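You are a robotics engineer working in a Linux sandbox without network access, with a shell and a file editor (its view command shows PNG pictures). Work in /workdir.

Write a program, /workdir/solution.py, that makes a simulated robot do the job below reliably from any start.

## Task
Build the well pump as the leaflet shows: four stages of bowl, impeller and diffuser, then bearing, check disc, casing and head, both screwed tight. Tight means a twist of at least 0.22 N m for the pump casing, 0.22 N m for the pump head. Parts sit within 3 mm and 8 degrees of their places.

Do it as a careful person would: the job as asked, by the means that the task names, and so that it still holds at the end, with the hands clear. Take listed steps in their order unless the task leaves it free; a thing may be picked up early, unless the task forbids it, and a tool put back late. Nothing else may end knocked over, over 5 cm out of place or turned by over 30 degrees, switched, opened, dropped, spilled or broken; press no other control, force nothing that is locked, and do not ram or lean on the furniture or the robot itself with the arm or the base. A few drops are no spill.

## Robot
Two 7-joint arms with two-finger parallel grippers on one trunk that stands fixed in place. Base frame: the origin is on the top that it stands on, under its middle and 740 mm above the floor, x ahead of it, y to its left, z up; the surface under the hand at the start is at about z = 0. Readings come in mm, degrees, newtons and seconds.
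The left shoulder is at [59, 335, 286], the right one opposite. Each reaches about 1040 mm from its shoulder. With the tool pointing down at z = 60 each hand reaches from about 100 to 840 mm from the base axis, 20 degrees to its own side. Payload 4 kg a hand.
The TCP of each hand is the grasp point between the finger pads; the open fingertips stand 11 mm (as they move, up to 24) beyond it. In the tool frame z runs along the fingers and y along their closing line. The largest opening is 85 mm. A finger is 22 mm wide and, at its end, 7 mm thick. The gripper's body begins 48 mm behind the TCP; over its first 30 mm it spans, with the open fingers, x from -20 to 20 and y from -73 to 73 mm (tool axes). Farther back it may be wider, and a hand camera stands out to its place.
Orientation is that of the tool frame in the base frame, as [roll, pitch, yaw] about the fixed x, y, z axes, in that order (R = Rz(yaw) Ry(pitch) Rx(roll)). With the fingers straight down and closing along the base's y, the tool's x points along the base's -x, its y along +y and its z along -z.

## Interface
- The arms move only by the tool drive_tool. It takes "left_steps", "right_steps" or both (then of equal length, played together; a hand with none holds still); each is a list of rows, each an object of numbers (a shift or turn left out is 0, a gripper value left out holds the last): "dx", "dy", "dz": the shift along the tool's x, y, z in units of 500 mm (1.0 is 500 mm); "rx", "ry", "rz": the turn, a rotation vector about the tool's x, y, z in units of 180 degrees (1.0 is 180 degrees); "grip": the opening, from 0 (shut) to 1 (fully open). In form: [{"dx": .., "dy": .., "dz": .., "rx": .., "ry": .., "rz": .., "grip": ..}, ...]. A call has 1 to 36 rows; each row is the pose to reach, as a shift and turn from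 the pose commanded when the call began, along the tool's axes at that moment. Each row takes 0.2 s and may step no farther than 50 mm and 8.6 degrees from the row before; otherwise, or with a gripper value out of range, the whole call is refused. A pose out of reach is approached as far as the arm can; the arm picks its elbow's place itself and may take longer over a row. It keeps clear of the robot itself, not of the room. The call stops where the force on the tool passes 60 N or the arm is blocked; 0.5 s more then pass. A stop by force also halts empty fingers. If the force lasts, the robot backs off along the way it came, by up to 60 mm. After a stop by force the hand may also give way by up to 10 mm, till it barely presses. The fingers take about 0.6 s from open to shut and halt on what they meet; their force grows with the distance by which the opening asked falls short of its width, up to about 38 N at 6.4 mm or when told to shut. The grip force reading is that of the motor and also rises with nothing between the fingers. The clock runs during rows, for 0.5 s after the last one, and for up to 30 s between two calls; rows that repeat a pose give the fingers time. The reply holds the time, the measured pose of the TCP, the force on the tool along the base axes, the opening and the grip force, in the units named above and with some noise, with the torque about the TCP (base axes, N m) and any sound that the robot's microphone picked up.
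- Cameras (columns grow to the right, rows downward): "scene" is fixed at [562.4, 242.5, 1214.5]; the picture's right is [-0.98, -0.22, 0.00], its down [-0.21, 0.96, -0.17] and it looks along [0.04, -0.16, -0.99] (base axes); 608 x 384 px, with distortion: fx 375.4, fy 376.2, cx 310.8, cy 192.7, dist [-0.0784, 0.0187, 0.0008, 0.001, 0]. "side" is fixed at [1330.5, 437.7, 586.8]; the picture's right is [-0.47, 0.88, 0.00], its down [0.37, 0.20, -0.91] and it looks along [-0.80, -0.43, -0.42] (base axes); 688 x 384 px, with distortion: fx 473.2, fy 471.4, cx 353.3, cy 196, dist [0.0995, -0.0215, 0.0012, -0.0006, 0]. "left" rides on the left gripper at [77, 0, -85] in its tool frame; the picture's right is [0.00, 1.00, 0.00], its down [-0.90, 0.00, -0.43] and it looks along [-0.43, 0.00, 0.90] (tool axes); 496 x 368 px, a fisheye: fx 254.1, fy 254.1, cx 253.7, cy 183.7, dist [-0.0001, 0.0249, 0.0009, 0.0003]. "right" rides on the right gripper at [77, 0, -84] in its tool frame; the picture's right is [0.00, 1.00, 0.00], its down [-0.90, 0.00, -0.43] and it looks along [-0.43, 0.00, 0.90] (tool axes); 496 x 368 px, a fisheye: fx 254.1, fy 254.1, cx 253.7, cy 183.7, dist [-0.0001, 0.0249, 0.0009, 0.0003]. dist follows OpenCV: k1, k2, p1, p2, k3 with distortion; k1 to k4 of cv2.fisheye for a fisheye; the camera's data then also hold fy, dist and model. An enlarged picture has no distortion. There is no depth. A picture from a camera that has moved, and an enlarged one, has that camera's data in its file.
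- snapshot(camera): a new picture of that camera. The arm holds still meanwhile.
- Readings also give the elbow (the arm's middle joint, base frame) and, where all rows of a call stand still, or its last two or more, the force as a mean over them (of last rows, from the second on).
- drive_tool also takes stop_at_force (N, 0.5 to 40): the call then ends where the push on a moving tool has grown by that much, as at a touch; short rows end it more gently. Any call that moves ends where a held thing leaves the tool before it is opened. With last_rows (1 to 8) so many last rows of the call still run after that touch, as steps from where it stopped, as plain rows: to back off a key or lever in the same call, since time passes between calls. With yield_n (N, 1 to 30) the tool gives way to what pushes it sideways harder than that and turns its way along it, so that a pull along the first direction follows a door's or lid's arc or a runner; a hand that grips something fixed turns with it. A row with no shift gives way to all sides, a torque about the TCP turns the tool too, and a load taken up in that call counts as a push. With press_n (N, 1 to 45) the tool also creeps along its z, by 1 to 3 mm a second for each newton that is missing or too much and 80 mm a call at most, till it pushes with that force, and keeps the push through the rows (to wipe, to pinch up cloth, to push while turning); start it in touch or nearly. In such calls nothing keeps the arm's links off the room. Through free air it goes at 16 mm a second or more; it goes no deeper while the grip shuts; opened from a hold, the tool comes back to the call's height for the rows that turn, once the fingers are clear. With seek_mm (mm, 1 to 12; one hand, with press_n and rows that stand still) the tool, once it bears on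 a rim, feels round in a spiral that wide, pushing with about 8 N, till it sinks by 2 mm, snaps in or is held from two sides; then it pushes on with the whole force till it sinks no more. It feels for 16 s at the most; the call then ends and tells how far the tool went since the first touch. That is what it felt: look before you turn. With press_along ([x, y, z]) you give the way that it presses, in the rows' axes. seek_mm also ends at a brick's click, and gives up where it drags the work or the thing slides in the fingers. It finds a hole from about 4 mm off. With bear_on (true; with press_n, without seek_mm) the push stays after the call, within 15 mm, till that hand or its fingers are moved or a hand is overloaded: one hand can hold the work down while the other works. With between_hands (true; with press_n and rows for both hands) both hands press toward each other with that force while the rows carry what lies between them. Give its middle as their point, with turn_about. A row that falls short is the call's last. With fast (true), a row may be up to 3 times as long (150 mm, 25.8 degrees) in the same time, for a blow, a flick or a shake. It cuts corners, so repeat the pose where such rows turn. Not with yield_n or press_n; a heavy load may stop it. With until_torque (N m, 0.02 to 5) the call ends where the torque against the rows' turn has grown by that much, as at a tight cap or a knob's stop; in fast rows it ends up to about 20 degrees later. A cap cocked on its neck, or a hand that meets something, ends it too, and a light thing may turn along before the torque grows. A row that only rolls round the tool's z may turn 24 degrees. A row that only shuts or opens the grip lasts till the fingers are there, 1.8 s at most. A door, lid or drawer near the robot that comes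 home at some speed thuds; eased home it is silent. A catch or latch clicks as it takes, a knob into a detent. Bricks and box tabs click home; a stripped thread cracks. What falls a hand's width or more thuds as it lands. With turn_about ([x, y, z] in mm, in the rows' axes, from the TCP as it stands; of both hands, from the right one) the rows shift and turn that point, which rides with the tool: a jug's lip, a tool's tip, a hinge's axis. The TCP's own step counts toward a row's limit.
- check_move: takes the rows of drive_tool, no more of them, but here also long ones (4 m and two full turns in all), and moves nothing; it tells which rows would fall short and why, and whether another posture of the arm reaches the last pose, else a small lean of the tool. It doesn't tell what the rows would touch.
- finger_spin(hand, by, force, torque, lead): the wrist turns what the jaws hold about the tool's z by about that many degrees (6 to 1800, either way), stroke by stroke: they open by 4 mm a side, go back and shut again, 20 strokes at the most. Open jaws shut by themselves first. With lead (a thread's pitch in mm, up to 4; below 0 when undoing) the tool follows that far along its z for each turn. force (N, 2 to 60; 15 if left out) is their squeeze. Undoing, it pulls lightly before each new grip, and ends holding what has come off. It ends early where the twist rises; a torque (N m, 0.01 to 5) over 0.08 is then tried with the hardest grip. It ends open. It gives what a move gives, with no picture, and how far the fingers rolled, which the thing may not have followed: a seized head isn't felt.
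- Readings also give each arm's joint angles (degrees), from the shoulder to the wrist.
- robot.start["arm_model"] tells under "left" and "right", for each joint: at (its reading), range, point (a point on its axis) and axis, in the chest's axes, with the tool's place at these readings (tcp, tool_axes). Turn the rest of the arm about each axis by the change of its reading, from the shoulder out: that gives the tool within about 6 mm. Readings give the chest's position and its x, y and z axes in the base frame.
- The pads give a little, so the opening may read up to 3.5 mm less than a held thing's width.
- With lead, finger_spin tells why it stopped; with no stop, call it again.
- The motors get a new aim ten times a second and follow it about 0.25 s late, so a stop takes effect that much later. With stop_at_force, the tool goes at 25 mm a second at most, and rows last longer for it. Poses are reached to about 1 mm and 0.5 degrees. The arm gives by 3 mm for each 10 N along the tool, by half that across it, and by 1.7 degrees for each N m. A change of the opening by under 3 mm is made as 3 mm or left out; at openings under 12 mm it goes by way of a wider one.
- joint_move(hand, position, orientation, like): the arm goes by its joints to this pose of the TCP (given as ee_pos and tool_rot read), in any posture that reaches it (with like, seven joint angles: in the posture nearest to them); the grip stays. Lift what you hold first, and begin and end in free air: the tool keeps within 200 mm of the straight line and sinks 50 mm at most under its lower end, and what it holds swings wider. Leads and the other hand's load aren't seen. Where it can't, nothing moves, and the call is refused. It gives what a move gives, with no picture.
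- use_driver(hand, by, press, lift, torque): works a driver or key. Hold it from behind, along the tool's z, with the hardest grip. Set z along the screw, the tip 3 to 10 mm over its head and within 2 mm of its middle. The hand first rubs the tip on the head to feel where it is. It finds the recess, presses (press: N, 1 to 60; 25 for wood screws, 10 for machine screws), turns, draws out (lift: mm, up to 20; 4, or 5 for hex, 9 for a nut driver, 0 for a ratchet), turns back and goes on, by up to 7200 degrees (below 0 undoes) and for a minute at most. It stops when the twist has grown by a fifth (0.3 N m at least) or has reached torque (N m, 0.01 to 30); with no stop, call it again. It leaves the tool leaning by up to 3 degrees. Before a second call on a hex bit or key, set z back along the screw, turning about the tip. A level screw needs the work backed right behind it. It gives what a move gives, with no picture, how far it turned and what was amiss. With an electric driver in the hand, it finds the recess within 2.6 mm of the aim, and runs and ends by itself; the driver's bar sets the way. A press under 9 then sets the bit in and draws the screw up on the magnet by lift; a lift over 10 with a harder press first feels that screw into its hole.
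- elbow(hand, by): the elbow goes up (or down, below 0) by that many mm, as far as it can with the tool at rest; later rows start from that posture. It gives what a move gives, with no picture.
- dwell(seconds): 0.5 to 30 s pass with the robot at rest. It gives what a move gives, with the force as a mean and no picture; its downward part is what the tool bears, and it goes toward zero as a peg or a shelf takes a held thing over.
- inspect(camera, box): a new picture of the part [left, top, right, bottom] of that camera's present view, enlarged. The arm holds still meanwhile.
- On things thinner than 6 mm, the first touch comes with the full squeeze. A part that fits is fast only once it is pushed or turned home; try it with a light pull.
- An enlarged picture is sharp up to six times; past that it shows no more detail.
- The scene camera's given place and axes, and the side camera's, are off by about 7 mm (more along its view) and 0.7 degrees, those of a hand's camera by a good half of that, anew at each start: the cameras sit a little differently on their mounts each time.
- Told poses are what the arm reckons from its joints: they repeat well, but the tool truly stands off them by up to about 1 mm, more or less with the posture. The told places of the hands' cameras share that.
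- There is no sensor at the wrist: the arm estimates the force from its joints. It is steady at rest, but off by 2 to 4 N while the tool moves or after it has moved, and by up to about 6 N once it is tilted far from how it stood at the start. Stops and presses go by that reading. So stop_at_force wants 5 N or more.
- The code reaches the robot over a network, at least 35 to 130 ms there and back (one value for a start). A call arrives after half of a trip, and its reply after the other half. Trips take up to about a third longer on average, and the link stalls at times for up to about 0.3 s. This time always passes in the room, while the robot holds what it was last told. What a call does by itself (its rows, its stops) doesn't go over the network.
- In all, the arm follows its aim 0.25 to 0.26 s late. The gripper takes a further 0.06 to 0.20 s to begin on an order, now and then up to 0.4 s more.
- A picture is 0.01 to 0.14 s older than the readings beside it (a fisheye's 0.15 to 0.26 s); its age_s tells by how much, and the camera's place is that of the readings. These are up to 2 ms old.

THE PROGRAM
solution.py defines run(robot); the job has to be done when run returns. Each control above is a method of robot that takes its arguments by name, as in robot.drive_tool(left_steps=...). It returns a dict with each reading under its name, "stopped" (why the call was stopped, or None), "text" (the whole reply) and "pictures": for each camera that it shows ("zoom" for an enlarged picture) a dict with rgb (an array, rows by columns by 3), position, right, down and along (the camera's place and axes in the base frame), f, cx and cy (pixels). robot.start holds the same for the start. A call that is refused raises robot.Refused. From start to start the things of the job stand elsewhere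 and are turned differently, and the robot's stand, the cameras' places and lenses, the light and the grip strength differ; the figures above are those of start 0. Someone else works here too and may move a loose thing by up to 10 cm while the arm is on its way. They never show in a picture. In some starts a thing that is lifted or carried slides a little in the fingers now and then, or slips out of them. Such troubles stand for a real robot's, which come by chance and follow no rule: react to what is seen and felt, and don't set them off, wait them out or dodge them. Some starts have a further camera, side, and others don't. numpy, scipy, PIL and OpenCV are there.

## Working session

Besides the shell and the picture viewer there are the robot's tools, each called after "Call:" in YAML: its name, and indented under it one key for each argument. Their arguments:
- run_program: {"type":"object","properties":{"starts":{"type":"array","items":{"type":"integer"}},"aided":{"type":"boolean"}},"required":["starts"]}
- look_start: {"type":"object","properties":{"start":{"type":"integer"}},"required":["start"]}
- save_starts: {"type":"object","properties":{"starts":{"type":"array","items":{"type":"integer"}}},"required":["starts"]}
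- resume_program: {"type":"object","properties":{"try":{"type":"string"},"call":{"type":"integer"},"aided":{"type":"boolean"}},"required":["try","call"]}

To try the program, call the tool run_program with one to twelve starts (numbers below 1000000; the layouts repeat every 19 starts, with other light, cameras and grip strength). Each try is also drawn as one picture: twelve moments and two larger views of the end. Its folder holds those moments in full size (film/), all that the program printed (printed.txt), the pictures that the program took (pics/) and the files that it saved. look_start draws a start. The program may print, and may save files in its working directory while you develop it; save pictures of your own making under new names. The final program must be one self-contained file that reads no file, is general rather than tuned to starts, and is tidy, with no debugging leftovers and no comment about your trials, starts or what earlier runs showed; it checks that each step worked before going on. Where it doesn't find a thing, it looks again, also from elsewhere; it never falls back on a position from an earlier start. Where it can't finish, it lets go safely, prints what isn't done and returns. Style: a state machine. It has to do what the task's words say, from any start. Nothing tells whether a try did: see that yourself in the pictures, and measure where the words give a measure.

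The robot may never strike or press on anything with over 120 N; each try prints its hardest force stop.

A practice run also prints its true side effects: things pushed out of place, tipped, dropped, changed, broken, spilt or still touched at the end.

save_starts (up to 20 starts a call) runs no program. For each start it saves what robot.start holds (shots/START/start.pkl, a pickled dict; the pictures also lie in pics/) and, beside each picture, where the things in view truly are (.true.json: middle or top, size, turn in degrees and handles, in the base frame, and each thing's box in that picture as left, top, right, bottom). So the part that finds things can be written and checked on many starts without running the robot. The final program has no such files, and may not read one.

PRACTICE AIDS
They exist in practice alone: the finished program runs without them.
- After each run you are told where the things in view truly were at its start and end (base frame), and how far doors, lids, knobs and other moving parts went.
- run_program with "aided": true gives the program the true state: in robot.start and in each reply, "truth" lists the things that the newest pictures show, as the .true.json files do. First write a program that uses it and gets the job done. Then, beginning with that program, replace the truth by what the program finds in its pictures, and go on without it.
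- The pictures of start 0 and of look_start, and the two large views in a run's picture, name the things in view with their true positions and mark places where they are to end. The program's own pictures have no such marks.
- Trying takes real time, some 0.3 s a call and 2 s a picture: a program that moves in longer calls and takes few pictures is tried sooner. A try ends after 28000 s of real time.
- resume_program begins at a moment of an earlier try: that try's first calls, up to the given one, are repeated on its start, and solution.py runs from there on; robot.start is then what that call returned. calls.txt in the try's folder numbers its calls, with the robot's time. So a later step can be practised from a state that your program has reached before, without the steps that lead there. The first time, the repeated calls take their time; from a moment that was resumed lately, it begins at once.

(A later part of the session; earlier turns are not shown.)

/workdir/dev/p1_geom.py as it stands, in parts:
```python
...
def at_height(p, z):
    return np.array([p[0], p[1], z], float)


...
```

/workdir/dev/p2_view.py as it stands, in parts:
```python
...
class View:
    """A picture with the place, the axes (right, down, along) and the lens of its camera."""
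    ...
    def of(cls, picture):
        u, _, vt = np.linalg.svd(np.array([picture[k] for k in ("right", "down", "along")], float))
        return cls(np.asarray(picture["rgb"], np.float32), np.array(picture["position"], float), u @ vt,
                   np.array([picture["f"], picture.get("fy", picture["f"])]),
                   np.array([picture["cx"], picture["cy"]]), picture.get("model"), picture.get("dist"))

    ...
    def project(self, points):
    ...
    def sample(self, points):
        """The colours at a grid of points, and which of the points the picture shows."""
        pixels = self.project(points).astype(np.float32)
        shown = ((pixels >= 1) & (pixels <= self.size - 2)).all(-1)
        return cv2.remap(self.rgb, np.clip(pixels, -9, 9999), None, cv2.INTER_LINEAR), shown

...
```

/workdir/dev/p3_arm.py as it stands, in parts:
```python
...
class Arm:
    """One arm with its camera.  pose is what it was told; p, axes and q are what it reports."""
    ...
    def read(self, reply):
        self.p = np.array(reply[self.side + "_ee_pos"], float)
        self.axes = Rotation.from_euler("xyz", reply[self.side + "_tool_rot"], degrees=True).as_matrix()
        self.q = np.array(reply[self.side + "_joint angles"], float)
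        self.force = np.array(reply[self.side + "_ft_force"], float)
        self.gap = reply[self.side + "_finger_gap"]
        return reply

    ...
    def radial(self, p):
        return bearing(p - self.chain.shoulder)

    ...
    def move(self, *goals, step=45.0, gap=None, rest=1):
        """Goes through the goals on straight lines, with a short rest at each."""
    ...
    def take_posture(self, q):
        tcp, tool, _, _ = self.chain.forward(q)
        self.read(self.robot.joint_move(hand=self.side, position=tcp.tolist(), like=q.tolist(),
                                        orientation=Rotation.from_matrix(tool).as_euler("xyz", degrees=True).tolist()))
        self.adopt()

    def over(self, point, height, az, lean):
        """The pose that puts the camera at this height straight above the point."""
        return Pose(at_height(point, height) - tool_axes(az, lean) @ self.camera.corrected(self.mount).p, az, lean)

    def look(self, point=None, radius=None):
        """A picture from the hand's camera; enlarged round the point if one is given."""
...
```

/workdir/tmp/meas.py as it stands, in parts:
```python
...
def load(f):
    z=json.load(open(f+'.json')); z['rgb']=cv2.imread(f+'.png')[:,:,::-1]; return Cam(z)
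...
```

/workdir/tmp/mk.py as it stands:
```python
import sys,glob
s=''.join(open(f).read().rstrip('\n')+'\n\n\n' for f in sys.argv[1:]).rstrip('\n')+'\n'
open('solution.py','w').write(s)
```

Call:
run_program:
  starts: [0,1,2,3,4,5,6,7,8,9]

```text
start 0: the program ran to its end; ended at 17 s after 11 calls; force stops 0; side effects: none; picture: runs/017_start0/film.png
truly, at the start (base frame, mm): pump bowl middle [521.0, 182.0, 7.0], turned -170.0 degrees; pump impeller middle [334.0, 186.0, 12.0], turned -36.0 degrees; pump diffuser middle [714.0, -23.0, 7.0], turned -82.0 degrees; pump bowl middle [632.0, 184.0, 7.0], turned -127.0 degrees; pump impeller middle [113.0, -33.0, 12.0], turned 24.0 degrees; pump diffuser middle [453.0, -207.0, 7.0], turned -106.0 degrees; pump bowl middle [351.0, -31.0, 7.0], turned -29.0 degrees; pump impeller middle [438.0, -97.0, 12.0], turned -120.0 degrees; pump diffuser middle [358.0, -155.0, 7.0], turned -94.0 degrees; pump bowl middle [828.0, -63.0, 7.0], turned -130.0 degrees; pump impeller middle [559.0, 95.0, 12.0], turned 5.0 degrees; pump diffuser middle [712.0, -133.0, 7.0], turned 78.0 degrees; top bearing middle [208.0, -49.0, 9.0], turned -133.0 degrees; check disc middle [401.0, 112.0, 13.0], turned 121.0 degrees; pump casing middle [544.0, -113.0, 28.0], turned -10.0 degrees; pump head middle [117.0, -197.0, 20.0], turned -75.0 degrees
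truly, at the end (base frame, mm): pump bowl middle [521.0, 182.0, 7.0], turned -170.0 degrees; pump impeller middle [334.0, 186.0, 12.0], turned -36.0 degrees; pump diffuser middle [714.0, -23.0, 7.0], turned -82.0 degrees; pump bowl middle [632.0, 184.0, 7.0], turned -127.0 degrees; pump impeller middle [113.0, -33.0, 12.0], turned 24.0 degrees; pump diffuser middle [453.0, -207.0, 7.0], turned -106.0 degrees; pump bowl middle [351.0, -31.0, 7.0], turned -29.0 degrees; pump impeller middle [438.0, -97.0, 12.0], turned -120.0 degrees; pump diffuser middle [358.0, -155.0, 7.0], turned -94.0 degrees; pump bowl middle [828.0, -63.0, 7.0], turned -130.0 degrees; pump impeller middle [559.0, 95.0, 12.0], turned 5.0 degrees; pump diffuser middle [712.0, -133.0, 7.0], turned 78.0 degrees; top bearing middle [208.0, -49.0, 9.0], turned -133.0 degrees; check disc middle [401.0, 112.0, 13.0], turned 121.0 degrees; pump casing middle [544.0, -113.0, 28.0], turned -10.0 degrees; pump head middle [117.0, -197.0, 20.0], turned -75.0 degrees
left [ -0.2 -29.8  -0.1 121.8  -0.1  63.2   0.3] [294.5 328.7 358.6] -0.1580547566579823 24.80003322841039
right [ -0.3 -29.9  -0.3 121.9  -0.1  63.1   0.3] [ 294.6 -328.2  358.8] 0.2157925559415942 24.900133308087963

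start 1: the program ran to its end; ended at 17 s after 11 calls; force stops 0; side effects: none; picture: runs/017_start1/film.png
truly, at the start (base frame, mm): pump bowl middle [494.0, -169.0, 7.0], turned 105.0 degrees; pump impeller middle [218.0, -268.0, 12.0], turned -58.0 degrees; pump diffuser middle [426.0, 202.0, 7.0], turned 154.0 degrees; pump bowl middle [201.0, -56.0, 7.0], turned 81.0 degrees; pump impeller middle [349.0, -437.0, 12.0], turned 98.0 degrees; pump diffuser middle [469.0, 347.0, 7.0], turned -149.0 degrees; pump bowl middle [399.0, -151.0, 7.0], turned 66.0 degrees; pump impeller middle [258.0, -131.0, 12.0], turned -1.0 degrees; pump diffuser middle [350.0, 71.0, 7.0], turned 83.0 degrees; pump bowl middle [203.0, 369.0, 7.0], turned -89.0 degrees; pump impeller middle [234.0, -359.0, 12.0], turned 49.0 degrees; pump diffuser middle [297.0, 230.0, 7.0], turned 76.0 degrees; top bearing middle [228.0, -439.0, 9.0], turned -93.0 degrees; check disc middle [461.0, -43.0, 13.0], turned -116.0 degrees; pump casing middle [496.0, -292.0, 28.0], turned -1.0 degrees; pump head middle [418.0, -423.0, 20.0], turned -178.0 degrees
truly, at the end (base frame, mm): pump bowl middle [494.0, -169.0, 7.0], turned 105.0 degrees; pump impeller middle [218.0, -268.0, 12.0], turned -58.0 degrees; pump diffuser middle [426.0, 202.0, 7.0], turned 154.0 degrees; pump bowl middle [201.0, -56.0, 7.0], turned 81.0 degrees; pump impeller middle [349.0, -437.0, 12.0], turned 98.0 degrees; pump diffuser middle [469.0, 347.0, 7.0], turned -149.0 degrees; pump bowl middle [399.0, -151.0, 7.0], turned 66.0 degrees; pump impeller middle [258.0, -131.0, 12.0], turned -1.0 degrees; pump diffuser middle [350.0, 71.0, 7.0], turned 83.0 degrees; pump bowl middle [203.0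, 369.0, 7.0], turned -89.0 degrees; pump impeller middle [234.0, -359.0, 12.0], turned 49.0 degrees; pump diffuser middle [297.0, 230.0, 7.0], turned 76.0 degrees; top bearing middle [228.0, -439.0, 9.0], turned -93.0 degrees; check disc middle [461.0, -43.0, 13.0], turned -116.0 degrees; pump casing middle [496.0, -292.0, 28.0], turned -1.0 degrees; pump head middle [418.0, -423.0, 20.0], turned -178.0 degrees
left [ -0.3 -30.    0.2 122.1  -0.4  63.    0.5] [294.3 328.8 358.6] -0.02678643022297411 25.00030082764923
right [  0.3 -29.9  -0.1 121.8   0.4  63.3  -0.7] [ 294.4 -329.   359.1] -0.24194524334203024 24.80003322841039

start 2: the program ran to its end; ended at 17 s after 11 calls; force stops 0; side effects: none; picture: runs/017_start2/film.png
truly, at the start (base frame, mm): pump bowl middle [263.0, 43.0, 7.0], turned 79.0 degrees; pump impeller middle [414.0, -19.0, 12.0], turned 85.0 degrees; pump diffuser middle [188.0, 377.0, 7.0], turned -47.0 degrees; pump bowl middle [379.0, 55.0, 7.0], turned -25.0 degrees; pump impeller middle [270.0, -349.0, 12.0], turned 74.0 degrees; pump diffuser middle [286.0, 224.0, 7.0], turned -5.0 degrees; pump bowl middle [154.0, -134.0, 7.0], turned 103.0 degrees; pump impeller middle [240.0, -173.0, 12.0], turned 34.0 degrees; pump diffuser middle [400.0, -140.0, 7.0], turned -101.0 degrees; pump bowl middle [135.0, 175.0, 7.0], turned 87.0 degrees; pump impeller middle [379.0, -261.0, 12.0], turned 126.0 degrees; pump diffuser middle [452.0, 230.0, 7.0], turned -148.0 degrees; top bearing middle [95.0, -237.0, 9.0], turned 82.0 degrees; check disc middle [454.0, -378.0, 13.0], turned -81.0 degrees; pump casing middle [562.0, -201.0, 28.0], turned 131.0 degrees; pump head middle [372.0, -477.0, 20.0], turned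 176.0 degrees
truly, at the end (base frame, mm): pump bowl middle [263.0, 43.0, 7.0], turned 79.0 degrees; pump impeller middle [414.0, -19.0, 12.0], turned 85.0 degrees; pump diffuser middle [188.0, 377.0, 7.0], turned -47.0 degrees; pump bowl middle [379.0, 55.0, 7.0], turned -25.0 degrees; pump impeller middle [270.0, -349.0, 12.0], turned 74.0 degrees; pump diffuser middle [286.0, 224.0, 7.0], turned -5.0 degrees; pump bowl middle [154.0, -134.0, 7.0], turned 103.0 degrees; pump impeller middle [240.0, -173.0, 12.0], turned 34.0 degrees; pump diffuser middle [400.0, -140.0, 7.0], turned -101.0 degrees; pump bowl middle [135.0, 175.0, 7.0], turned 87.0 degrees; pump impeller middle [379.0, -261.0, 12.0], turned 126.0 degrees; pump diffuser middle [452.0, 230.0, 7.0], turned -148.0 degrees; top bearing middle [95.0, -237.0, 9.0], turned 82.0 degrees; check disc middle [454.0, -378.0, 13.0], turned -81.0 degrees; pump casing middle [562.0, -201.0, 28.0], turned 131.0 degrees; pump head middle [372.0, -477.0, 20.0], turned 176.0 degrees
left [ -0.5 -30.    0.1 121.9  -0.5  63.1   0.8] [294.6 328.4 359.2] -0.18452393433231817 25.000133700510794
right [ -0.2 -30.   -0.1 121.9   0.   63.1   0. ] [ 294.4 -328.7  358.8] -0.042103616509759634 24.900033326922088

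start 3: the program ran to its end; ended at 17 s after 11 calls; force stops 0; side effects: none; picture: runs/017_start3/film.png
truly, at the start (base frame, mm): pump bowl middle [227.0, -49.0, 7.0], turned 127.0 degrees; pump impeller middle [530.0, 36.0, 12.0], turned -19.0 degrees; pump diffuser middle [525.0, 161.0, 7.0], turned 118.0 degrees; pump bowl middle [222.0, 47.0, 7.0], turned 174.0 degrees; pump impeller middle [356.0, 141.0, 12.0], turned 101.0 degrees; pump diffuser middle [389.0, 260.0, 7.0], turned -163.0 degrees; pump bowl middle [252.0, 141.0, 7.0], turned -157.0 degrees; pump impeller middle [420.0, -26.0, 12.0], turned 74.0 degrees; pump diffuser middle [441.0, 407.0, 7.0], turned 16.0 degrees; pump bowl middle [220.0, 431.0, 7.0], turned -99.0 degrees; pump impeller middle [396.0, -211.0, 12.0], turned 116.0 degrees; pump diffuser middle [510.0, 285.0, 7.0], turned 70.0 degrees; top bearing middle [288.0, -320.0, 9.0], turned -135.0 degrees; check disc middle [467.0, 64.0, 13.0], turned 139.0 degrees; pump casing middle [633.0, -207.0, 28.0], turned 158.0 degrees; pump head middle [294.0, -209.0, 20.0], turned -151.0 degrees
truly, at the end (base frame, mm): pump bowl middle [227.0, -49.0, 7.0], turned 127.0 degrees; pump impeller middle [530.0, 36.0, 12.0], turned -19.0 degrees; pump diffuser middle [525.0, 161.0, 7.0], turned 118.0 degrees; pump bowl middle [222.0, 47.0, 7.0], turned 174.0 degrees; pump impeller middle [356.0, 141.0, 12.0], turned 101.0 degrees; pump diffuser middle [389.0, 260.0, 7.0], turned -163.0 degrees; pump bowl middle [252.0, 141.0, 7.0], turned -157.0 degrees; pump impeller middle [420.0, -26.0, 12.0], turned 74.0 degrees; pump diffuser middle [441.0, 407.0, 7.0], turned 16.0 degrees; pump bowl middle [220.0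, 431.0, 7.0], turned -99.0 degrees; pump impeller middle [396.0, -211.0, 12.0], turned 116.0 degrees; pump diffuser middle [510.0, 285.0, 7.0], turned 70.0 degrees; top bearing middle [288.0, -320.0, 9.0], turned -135.0 degrees; check disc middle [467.0, 64.0, 13.0], turned 139.0 degrees; pump casing middle [633.0, -207.0, 28.0], turned 158.0 degrees; pump head middle [294.0, -209.0, 20.0], turned -151.0 degrees
left [ -0.8 -29.9  -0.3 121.9  -0.4  63.2   0.8] [294.4 328.4 358.6] -0.1580547566579823 24.80003322841039
right [ -0.3 -29.9  -0.1 121.9  -0.1  63.2   0.2] [ 294.2 -328.6  358.6] -2.7533531010703882e-14 24.8

start 4: the program ran to its end; ended at 17 s after 11 calls; force stops 0; side effects: none; picture: runs/017_start4/film.png
truly, at the start (base frame, mm): pump bowl middle [396.0, -143.0, 7.0], turned 175.0 degrees; pump impeller middle [316.0, -161.0, 12.0], turned 120.0 degrees; pump diffuser middle [329.0, 139.0, 7.0], turned 68.0 degrees; pump bowl middle [422.0, -31.0, 7.0], turned 141.0 degrees; pump impeller middle [558.0, -180.0, 12.0], turned 20.0 degrees; pump diffuser middle [441.0, 268.0, 7.0], turned -53.0 degrees; pump bowl middle [247.0, 119.0, 7.0], turned 72.0 degrees; pump impeller middle [164.0, 58.0, 12.0], turned -73.0 degrees; pump diffuser middle [189.0, 239.0, 7.0], turned -62.0 degrees; pump bowl middle [221.0, 427.0, 7.0], turned 112.0 degrees; pump impeller middle [368.0, 51.0, 12.0], turned 56.0 degrees; pump diffuser middle [460.0, 68.0, 7.0], turned -128.0 degrees; top bearing middle [138.0, -238.0, 9.0], turned 145.0 degrees; check disc middle [287.0, -272.0, 13.0], turned -126.0 degrees; pump casing middle [174.0, -72.0, 28.0], turned -128.0 degrees; pump head middle [307.0, -413.0, 20.0], turned 159.0 degrees
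truly, at the end (base frame, mm): pump bowl middle [396.0, -143.0, 7.0], turned 175.0 degrees; pump impeller middle [316.0, -161.0, 12.0], turned 120.0 degrees; pump diffuser middle [329.0, 139.0, 7.0], turned 68.0 degrees; pump bowl middle [422.0, -31.0, 7.0], turned 141.0 degrees; pump impeller middle [558.0, -180.0, 12.0], turned 20.0 degrees; pump diffuser middle [441.0, 268.0, 7.0], turned -53.0 degrees; pump bowl middle [247.0, 119.0, 7.0], turned 72.0 degrees; pump impeller middle [164.0, 58.0, 12.0], turned -73.0 degrees; pump diffuser middle [189.0, 239.0, 7.0], turned -62.0 degrees; pump bowl middle [221.0, 427.0, 7.0], turned 112.0 degrees; pump impeller middle [368.0, 51.0, 12.0], turned 56.0 degrees; pump diffuser middle [460.0, 68.0, 7.0], turned -128.0 degrees; top bearing middle [138.0, -238.0, 9.0], turned 145.0 degrees; check disc middle [287.0, -272.0, 13.0], turned -126.0 degrees; pump casing middle [174.0, -72.0, 28.0], turned -128.0 degrees; pump head middle [307.0, -413.0, 20.0], turned 159.0 degrees
left [ -0.3 -30.1   0.  122.   -0.2  63.    0.7] [294.4 329.  358.7] -0.2575800224033246 25.100033522726047
right [  0.1 -29.9   0.1 122.    0.   62.9  -0.2] [ 294.9 -328.4  358.4] -0.15773813857800079 25.000033425027706

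start 5: the program ran to its end; ended at 17 s after 11 calls; force stops 0; side effects: none; picture: runs/017_start5/film.png
truly, at the start (base frame, mm): pump bowl middle [369.0, 58.0, 7.0], turned -134.0 degrees; pump impeller middle [576.0, -439.0, 12.0], turned 66.0 degrees; pump diffuser middle [112.0, -42.0, 7.0], turned 145.0 degrees; pump bowl middle [482.0, 230.0, 7.0], turned -66.0 degrees; pump impeller middle [379.0, -176.0, 12.0], turned 38.0 degrees; pump diffuser middle [237.0, -42.0, 7.0], turned 57.0 degrees; pump bowl middle [409.0, 402.0, 7.0], turned 103.0 degrees; pump impeller middle [302.0, -327.0, 12.0], turned -67.0 degrees; pump diffuser middle [233.0, 168.0, 7.0], turned -157.0 degrees; pump bowl middle [347.0, 289.0, 7.0], turned -156.0 degrees; pump impeller middle [251.0, -140.0, 12.0], turned 15.0 degrees; pump diffuser middle [484.0, 65.0, 7.0], turned 88.0 degrees; top bearing middle [642.0, -302.0, 9.0], turned -16.0 degrees; check disc middle [482.0, -86.0, 13.0], turned -34.0 degrees; pump casing middle [565.0, -193.0, 28.0], turned -159.0 degrees; pump head middle [176.0, -329.0, 20.0], turned -150.0 degrees
truly, at the end (base frame, mm): pump bowl middle [369.0, 58.0, 7.0], turned -134.0 degrees; pump impeller middle [576.0, -439.0, 12.0], turned 66.0 degrees; pump diffuser middle [112.0, -42.0, 7.0], turned 145.0 degrees; pump bowl middle [482.0, 230.0, 7.0], turned -66.0 degrees; pump impeller middle [379.0, -176.0, 12.0], turned 38.0 degrees; pump diffuser middle [237.0, -42.0, 7.0], turned 57.0 degrees; pump bowl middle [409.0, 402.0, 7.0], turned 103.0 degrees; pump impeller middle [302.0, -327.0, 12.0], turned -67.0 degrees; pump diffuser middle [233.0, 168.0, 7.0], turned -157.0 degrees; pump bowl middle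 [347.0, 289.0, 7.0], turned -156.0 degrees; pump impeller middle [251.0, -140.0, 12.0], turned 15.0 degrees; pump diffuser middle [484.0, 65.0, 7.0], turned 88.0 degrees; top bearing middle [642.0, -302.0, 9.0], turned -16.0 degrees; check disc middle [482.0, -86.0, 13.0], turned -34.0 degrees; pump casing middle [565.0, -193.0, 28.0], turned -159.0 degrees; pump head middle [176.0, -329.0, 20.0], turned -150.0 degrees
left [ -0.2 -30.    0.  122.   -0.1  63.    0.2] [294.7 328.9 358.7] -2.6978419498391304e-14 25.0
right [  0.2 -30.2   0.3 122.1  -0.1  62.8   0.2] [ 294.8 -328.8  359. ] 0.08547185642548333 25.300134867985637

start 6: the program ran to its end; ended at 17 s after 11 calls; force stops 0; side effects: none; picture: runs/017_start6/film.png
truly, at the start (base frame, mm): pump bowl middle [315.0, -71.0, 7.0], turned 93.0 degrees; pump impeller middle [470.0, -103.0, 12.0], turned 153.0 degrees; pump diffuser middle [409.0, 263.0, 7.0], turned -37.0 degrees; pump bowl middle [226.0, 64.0, 7.0], turned 62.0 degrees; pump impeller middle [335.0, -302.0, 12.0], turned 20.0 degrees; pump diffuser middle [315.0, 161.0, 7.0], turned 94.0 degrees; pump bowl middle [60.0, 120.0, 7.0], turned -4.0 degrees; pump impeller middle [505.0, 50.0, 12.0], turned -97.0 degrees; pump diffuser middle [219.0, 387.0, 7.0], turned -2.0 degrees; pump bowl middle [482.0, 361.0, 7.0], turned -126.0 degrees; pump impeller middle [399.0, -96.0, 12.0], turned 70.0 degrees; pump diffuser middle [551.0, 180.0, 7.0], turned 31.0 degrees; top bearing middle [231.0, -192.0, 9.0], turned -152.0 degrees; check disc middle [137.0, -222.0, 13.0], turned 143.0 degrees; pump casing middle [557.0, -162.0, 28.0], turned -128.0 degrees; pump head middle [489.0, -308.0, 20.0], turned 157.0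 degrees
truly, at the end (base frame, mm): pump bowl middle [315.0, -71.0, 7.0], turned 93.0 degrees; pump impeller middle [470.0, -103.0, 12.0], turned 153.0 degrees; pump diffuser middle [409.0, 263.0, 7.0], turned -37.0 degrees; pump bowl middle [226.0, 64.0, 7.0], turned 62.0 degrees; pump impeller middle [335.0, -302.0, 12.0], turned 20.0 degrees; pump diffuser middle [315.0, 161.0, 7.0], turned 94.0 degrees; pump bowl middle [60.0, 120.0, 7.0], turned -4.0 degrees; pump impeller middle [505.0, 50.0, 12.0], turned -97.0 degrees; pump diffuser middle [219.0, 387.0, 7.0], turned -2.0 degrees; pump bowl middle [482.0, 361.0, 7.0], turned -126.0 degrees; pump impeller middle [399.0, -96.0, 12.0], turned 70.0 degrees; pump diffuser middle [551.0, 180.0, 7.0], turned 31.0 degrees; top bearing middle [231.0, -192.0, 9.0], turned -152.0 degrees; check disc middle [137.0, -222.0, 13.0], turned 143.0 degrees; pump casing middle [557.0, -162.0, 28.0], turned -128.0 degrees; pump head middle [489.0, -308.0, 20.0], turned 157.0 degrees
left [ -0.6 -30.1  -0.5 122.1  -0.1  63.    0.1] [294.1 328.6 358.2] 0.12678643022297753 25.000300827649234
right [ -1.  -29.9  -0.7 122.   -0.4  63.1   0.5] [ 294.2 -327.9  358.5] 0.057896383490233294 24.90003332692208

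start 7: the program ran to its end; ended at 16 s after 11 calls; force stops 0; side effects: none; picture: runs/017_start7/film.png
truly, at the start (base frame, mm): pump bowl middle [449.0, -79.0, 7.0], turned -78.0 degrees; pump impeller middle [225.0, -121.0, 12.0], turned 109.0 degrees; pump diffuser middle [474.0, 170.0, 7.0], turned 123.0 degrees; pump bowl middle [452.0, -2.0, 7.0], turned 75.0 degrees; pump impeller middle [193.0, -32.0, 12.0], turned -173.0 degrees; pump diffuser middle [354.0, 339.0, 7.0], turned 22.0 degrees; pump bowl middle [490.0, 273.0, 7.0], turned -18.0 degrees; pump impeller middle [560.0, -307.0, 12.0], turned 72.0 degrees; pump diffuser middle [201.0, 347.0, 7.0], turned 147.0 degrees; pump bowl middle [250.0, 188.0, 7.0], turned 39.0 degrees; pump impeller middle [214.0, -442.0, 12.0], turned 43.0 degrees; pump diffuser middle [92.0, 123.0, 7.0], turned -1.0 degrees; top bearing middle [315.0, -177.0, 9.0], turned -99.0 degrees; check disc middle [370.0, -113.0, 13.0], turned 10.0 degrees; pump casing middle [472.0, -165.0, 28.0], turned 10.0 degrees; pump head middle [456.0, -272.0, 20.0], turned -135.0 degrees
truly, at the end (base frame, mm): pump bowl middle [449.0, -79.0, 7.0], turned -78.0 degrees; pump impeller middle [225.0, -121.0, 12.0], turned 109.0 degrees; pump diffuser middle [474.0, 170.0, 7.0], turned 123.0 degrees; pump bowl middle [452.0, -2.0, 7.0], turned 75.0 degrees; pump impeller middle [193.0, -32.0, 12.0], turned -173.0 degrees; pump diffuser middle [354.0, 339.0, 7.0], turned 22.0 degrees; pump bowl middle [490.0, 273.0, 7.0], turned -18.0 degrees; pump impeller middle [560.0, -307.0, 12.0], turned 72.0 degrees; pump diffuser middle [201.0, 347.0, 7.0], turned 147.0 degrees; pump bowl middle [250.0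, 188.0, 7.0], turned 39.0 degrees; pump impeller middle [214.0, -442.0, 12.0], turned 43.0 degrees; pump diffuser middle [92.0, 123.0, 7.0], turned -1.0 degrees; top bearing middle [315.0, -177.0, 9.0], turned -99.0 degrees; check disc middle [370.0, -113.0, 13.0], turned 10.0 degrees; pump casing middle [472.0, -165.0, 28.0], turned 10.0 degrees; pump head middle [456.0, -272.0, 20.0], turned -135.0 degrees
left [ -1.2 -29.9  -0.8 121.8  -0.4  63.2   0.5] [294.5 328.5 359.1] 0.08389069726922976 24.80013291404079
right [ -1.  -29.8  -0.7 121.8  -0.4  63.2   0.6] [ 294.8 -327.9  359. ] 0.17416342762934178 24.800299058088985

start 8: the program ran to its end; ended at 16 s after 11 calls; force stops 0; side effects: none; picture: runs/017_start8/film.png
truly, at the start (base frame, mm): pump bowl middle [223.0, 185.0, 7.0], turned 47.0 degrees; pump impeller middle [334.0, 139.0, 12.0], turned -147.0 degrees; pump diffuser middle [538.0, 206.0, 7.0], turned 24.0 degrees; pump bowl middle [187.0, 271.0, 7.0], turned -149.0 degrees; pump impeller middle [530.0, -241.0, 12.0], turned 160.0 degrees; pump diffuser middle [349.0, 216.0, 7.0], turned -109.0 degrees; pump bowl middle [401.0, 308.0, 7.0], turned 122.0 degrees; pump impeller middle [242.0, 89.0, 12.0], turned -49.0 degrees; pump diffuser middle [306.0, 436.0, 7.0], turned -10.0 degrees; pump bowl middle [430.0, 429.0, 7.0], turned 140.0 degrees; pump impeller middle [452.0, 89.0, 12.0], turned 27.0 degrees; pump diffuser middle [531.0, -17.0, 7.0], turned 91.0 degrees; top bearing middle [128.0, -203.0, 9.0], turned 118.0 degrees; check disc middle [463.0, -231.0, 13.0], turned 75.0 degrees; pump casing middle [642.0, -139.0, 28.0], turned -64.0 degrees; pump head middle [369.0, -127.0, 20.0], turned 67.0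 degrees
truly, at the end (base frame, mm): pump bowl middle [223.0, 185.0, 7.0], turned 47.0 degrees; pump impeller middle [334.0, 139.0, 12.0], turned -147.0 degrees; pump diffuser middle [538.0, 206.0, 7.0], turned 24.0 degrees; pump bowl middle [187.0, 271.0, 7.0], turned -149.0 degrees; pump impeller middle [530.0, -241.0, 12.0], turned 160.0 degrees; pump diffuser middle [349.0, 216.0, 7.0], turned -109.0 degrees; pump bowl middle [401.0, 308.0, 7.0], turned 122.0 degrees; pump impeller middle [242.0, 89.0, 12.0], turned -49.0 degrees; pump diffuser middle [306.0, 436.0, 7.0], turned -10.0 degrees; pump bowl middle [430.0, 429.0, 7.0], turned 140.0 degrees; pump impeller middle [452.0, 89.0, 12.0], turned 27.0 degrees; pump diffuser middle [531.0, -17.0, 7.0], turned 91.0 degrees; top bearing middle [128.0, -203.0, 9.0], turned 118.0 degrees; check disc middle [463.0, -231.0, 13.0], turned 75.0 degrees; pump casing middle [642.0, -139.0, 28.0], turned -64.0 degrees; pump head middle [369.0, -127.0, 20.0], turned 67.0 degrees
left [  0.4 -30.1   0.3 122.    0.1  63.   -0.3] [294.4 328.5 359.3] 0.11515983287314935 25.100134091304525
right [ -0.4 -30.   -0.2 122.1  -0.1  63.    0.2] [ 294.5 -328.9  358.1] -0.04226186142198429 25.000033425027702

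start 9: the program ran to its end; ended at 18 s after 11 calls; force stops 0; side effects: none; picture: runs/017_start9/film.png
truly, at the start (base frame, mm): pump bowl middle [193.0, 320.0, 7.0], turned 72.0 degrees; pump impeller middle [240.0, -61.0, 12.0], turned -99.0 degrees; pump diffuser middle [247.0, 108.0, 7.0], turned -148.0 degrees; pump bowl middle [151.0, 111.0, 7.0], turned -3.0 degrees; pump impeller middle [231.0, 25.0, 12.0], turned 1.0 degrees; pump diffuser middle [368.0, 280.0, 7.0], turned -21.0 degrees; pump bowl middle [414.0, 174.0, 7.0], turned 20.0 degrees; pump impeller middle [561.0, -12.0, 12.0], turned 19.0 degrees; pump diffuser middle [435.0, -29.0, 7.0], turned 164.0 degrees; pump bowl middle [480.0, 78.0, 7.0], turned 33.0 degrees; pump impeller middle [306.0, -101.0, 12.0], turned 166.0 degrees; pump diffuser middle [459.0, 277.0, 7.0], turned 169.0 degrees; top bearing middle [512.0, -387.0, 9.0], turned 43.0 degrees; check disc middle [209.0, -344.0, 13.0], turned -89.0 degrees; pump casing middle [643.0, -165.0, 28.0], turned 44.0 degrees; pump head middle [431.0, -123.0, 20.0], turned -158.0 degrees
truly, at the end (base frame, mm): pump bowl middle [193.0, 320.0, 7.0], turned 72.0 degrees; pump impeller middle [240.0, -61.0, 12.0], turned -99.0 degrees; pump diffuser middle [247.0, 108.0, 7.0], turned -148.0 degrees; pump bowl middle [151.0, 111.0, 7.0], turned -3.0 degrees; pump impeller middle [231.0, 25.0, 12.0], turned 1.0 degrees; pump diffuser middle [368.0, 280.0, 7.0], turned -21.0 degrees; pump bowl middle [414.0, 174.0, 7.0], turned 20.0 degrees; pump impeller middle [561.0, -12.0, 12.0], turned 19.0 degrees; pump diffuser middle [435.0, -29.0, 7.0], turned 164.0 degrees; pump bowl middle [480.0, 78.0,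 7.0], turned 33.0 degrees; pump impeller middle [306.0, -101.0, 12.0], turned 166.0 degrees; pump diffuser middle [459.0, 277.0, 7.0], turned 169.0 degrees; top bearing middle [512.0, -387.0, 9.0], turned 43.0 degrees; check disc middle [209.0, -344.0, 13.0], turned -89.0 degrees; pump casing middle [643.0, -165.0, 28.0], turned 44.0 degrees; pump head middle [431.0, -123.0, 20.0], turned -158.0 degrees
left [ -0.8 -30.   -0.5 122.   -0.3  63.1   0.3] [294.4 328.7 358.4] 0.142103616509746 24.900033326922088
right [ -0.8 -29.8  -0.3 121.9  -0.4  63.1   0.6] [ 294.7 -328.9  358.8] -2.7977620220553945e-14 24.8
```

```bash
cd /workdir; ls runs | tail -10
```

```text
017_start0
017_start1
017_start2
017_start3
017_start4
017_start5
017_start6
017_start7
017_start8
017_start9
```

```bash
cd /workdir && ls runs/017_start3 runs/017_start3/pics | tr '\n' ' '; cat > tmp/lib.py <<'E'
import sys,json,glob,pickle,importlib.util,numpy as np,cv2
np.set_printoptions(precision=1,suppress=True,linewidth=200)
def mod(*files):
    import types
    m=types.ModuleType('sol'); sys.modules['sol']=m
    src=''.join(open('/workdir/dev/'+f).read()+'\n\n' for f in files); open('/workdir/tmp/_m.py','w').write(src)
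    exec(compile(src,'/workdir/tmp/_m.py','exec'),m.__dict__); return m
def pic(f):
    f=f.replace('.png','').replace('.json',''); z=json.load(open(f+'.json')); z['rgb']=cv2.imread(f+'.png')[:,:,::-1]; return z
def pics(run,pat='*'): return sorted(f for f in glob.glob(f'/workdir/runs/{run}/pics/{pat}.png'))
def truth(s):
    th={}
    for f in glob.glob(f'/workdir/shots/{s%19}/pics/*.true.json'):
        for t in json.load(open(f))['things']: th[(t['name'],tuple(t['centre']))]=t
    return list(th.values())
def start(s): return pickle.load(open(f'/workdir/shots/{s%19}/start.pkl','rb'))
def sheet(ims,cols,out='/workdir/tmp/a.png',scale=1):
    h=max(i.shape[0] for i in ims); w=max(i.shape[1] for i in ims); rows=-(-len(ims)//cols); M=np.zeros((rows*h,cols*w,3),np.uint8)
    for k,i in enumerate(ims):
        i=np.clip(i,0,255).astype(np.uint8); i=i if i.ndim==3 else np.dstack([i]*3)
        M[k//cols*h:k//cols*h+i.shape[0],k%cols*w:k%cols*w+i.shape[1]]=i
    if scale!=1: M=cv2.resize(M,None,fx=scale,fy=scale,interpolation=cv2.INTER_AREA)
    cv2.imwrite(out,M[:,:,::-1])
E
cat > tmp/t5.py <<'E'
from lib import *
S=mod('p1_geom.py','p2_view.py')
ims=[]
for s in (0,3,5,7,8,9):
    xs=np.arange(1000,-100,-2.); ys=np.arange(660,-660,-2.); X,Y=np.meshgrid(xs,ys,indexing='ij'); G=np.stack([X,Y,0*X+8],-1)
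    M=np.zeros(X.shape+(3,))
    for f in pics(f'017_start{s}','*zoom'):
        c,ok=S.View.of(pic(f)).sample(G); M[ok]=c[ok]
    ims.append(M)
sheet(ims,3)
E
cd tmp && python3 t5.py
```

```text
runs/017_start3: calls.txt film film.png pics printed.txt solution.py  runs/017_start3/pics: 000_left.json 000_left.png 000_right.json 000_right.png 000_scene.json 000_scene.png 000_side.json 000_side.png 005_scene.json 005_scene.png 006_zoom.json 006_zoom.png 007_zoom.json 007_zoom.png 008_zoom.json 008_zoom.png 009_zoom.json 009_zoom.png 010_zoom.json 010_zoom.png 011_zoom.json 011_zoom.png 012_left.json 012_left.png 013_right.json 013_right.png 
```

View /workdir/tmp/a.png

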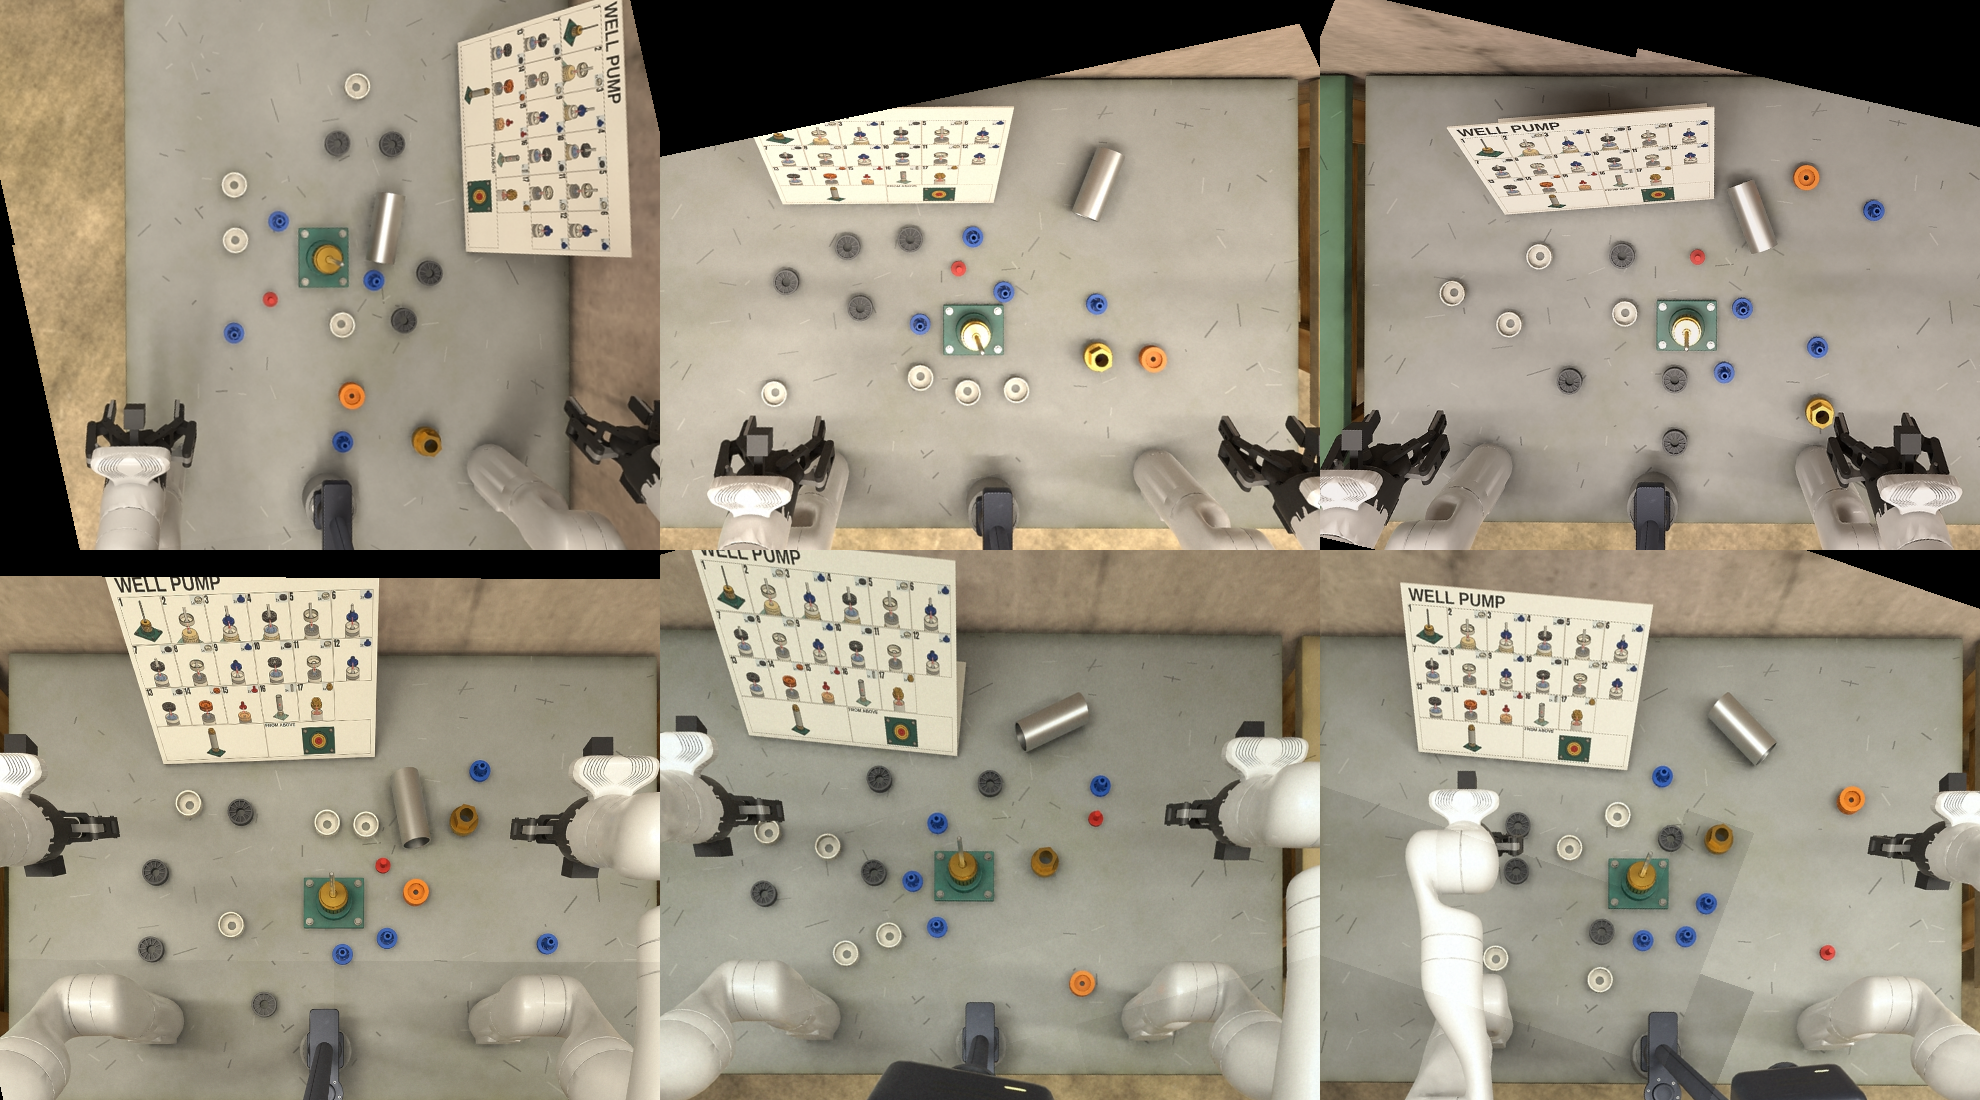

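```bash
cd /workdir && cat > dev/d2.py <<'E'
PARKED=np.array([0,-30,0,122,0,63,0.])
def run(robot):
    np.set_printoptions(precision=1,suppress=True,linewidth=200)
    arms=[Arm(robot,s) for s in('left','right')]
    for a in arms: a.take_posture(PARKED)
    v=View.of(robot.snapshot(camera='scene')['pictures']['scene'])
    for x in (80,420,760):
        for y in (-330,330):
            c=np.array([[x+a*230,y+b*340,0] for a in(-1,1) for b in(-1,1)],float); px=v.project(c)
            lo=np.clip(px.min(0),0,v.size-1); hi=np.clip(px.max(0),0,v.size-1)
            if (hi-lo).min()>20: robot.inspect(camera='scene',box=[int(t) for t in(*lo,*hi)])
    for a in arms: a.look()
    X,Y=np.meshgrid(np.arange(200,540,2.),np.arange(-200,200,2.),indexing='ij'); G=np.stack([X,Y,0*X+8],-1)
    c,ok=v.sample(G); g=((c[...,1]>1.3*c[...,0])&(c[...,1]>c[...,2])&ok).astype(np.float32)
    k=cv2.blur(g,(61,61)); m=k>0.97*k.max(); P=at_height(G[m].mean(0),0)
    a=arms[0]; home=a.pose; r=a.radial(P)
    for az,h in ((r+20,400),(r+70,340),(r+20,340),(r-50,340)):
        a.move(a.over(P,h,az,35),rest=3); 
        if h>380: a.look()
        a.look(at_height(P,5),95); a.look(at_height(P,172),25)
        
E
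python3 tmp/mk.py dev/p1_geom.py dev/p2_view.py dev/p3_arm.py dev/d2.py
```

```text
(no output)
```

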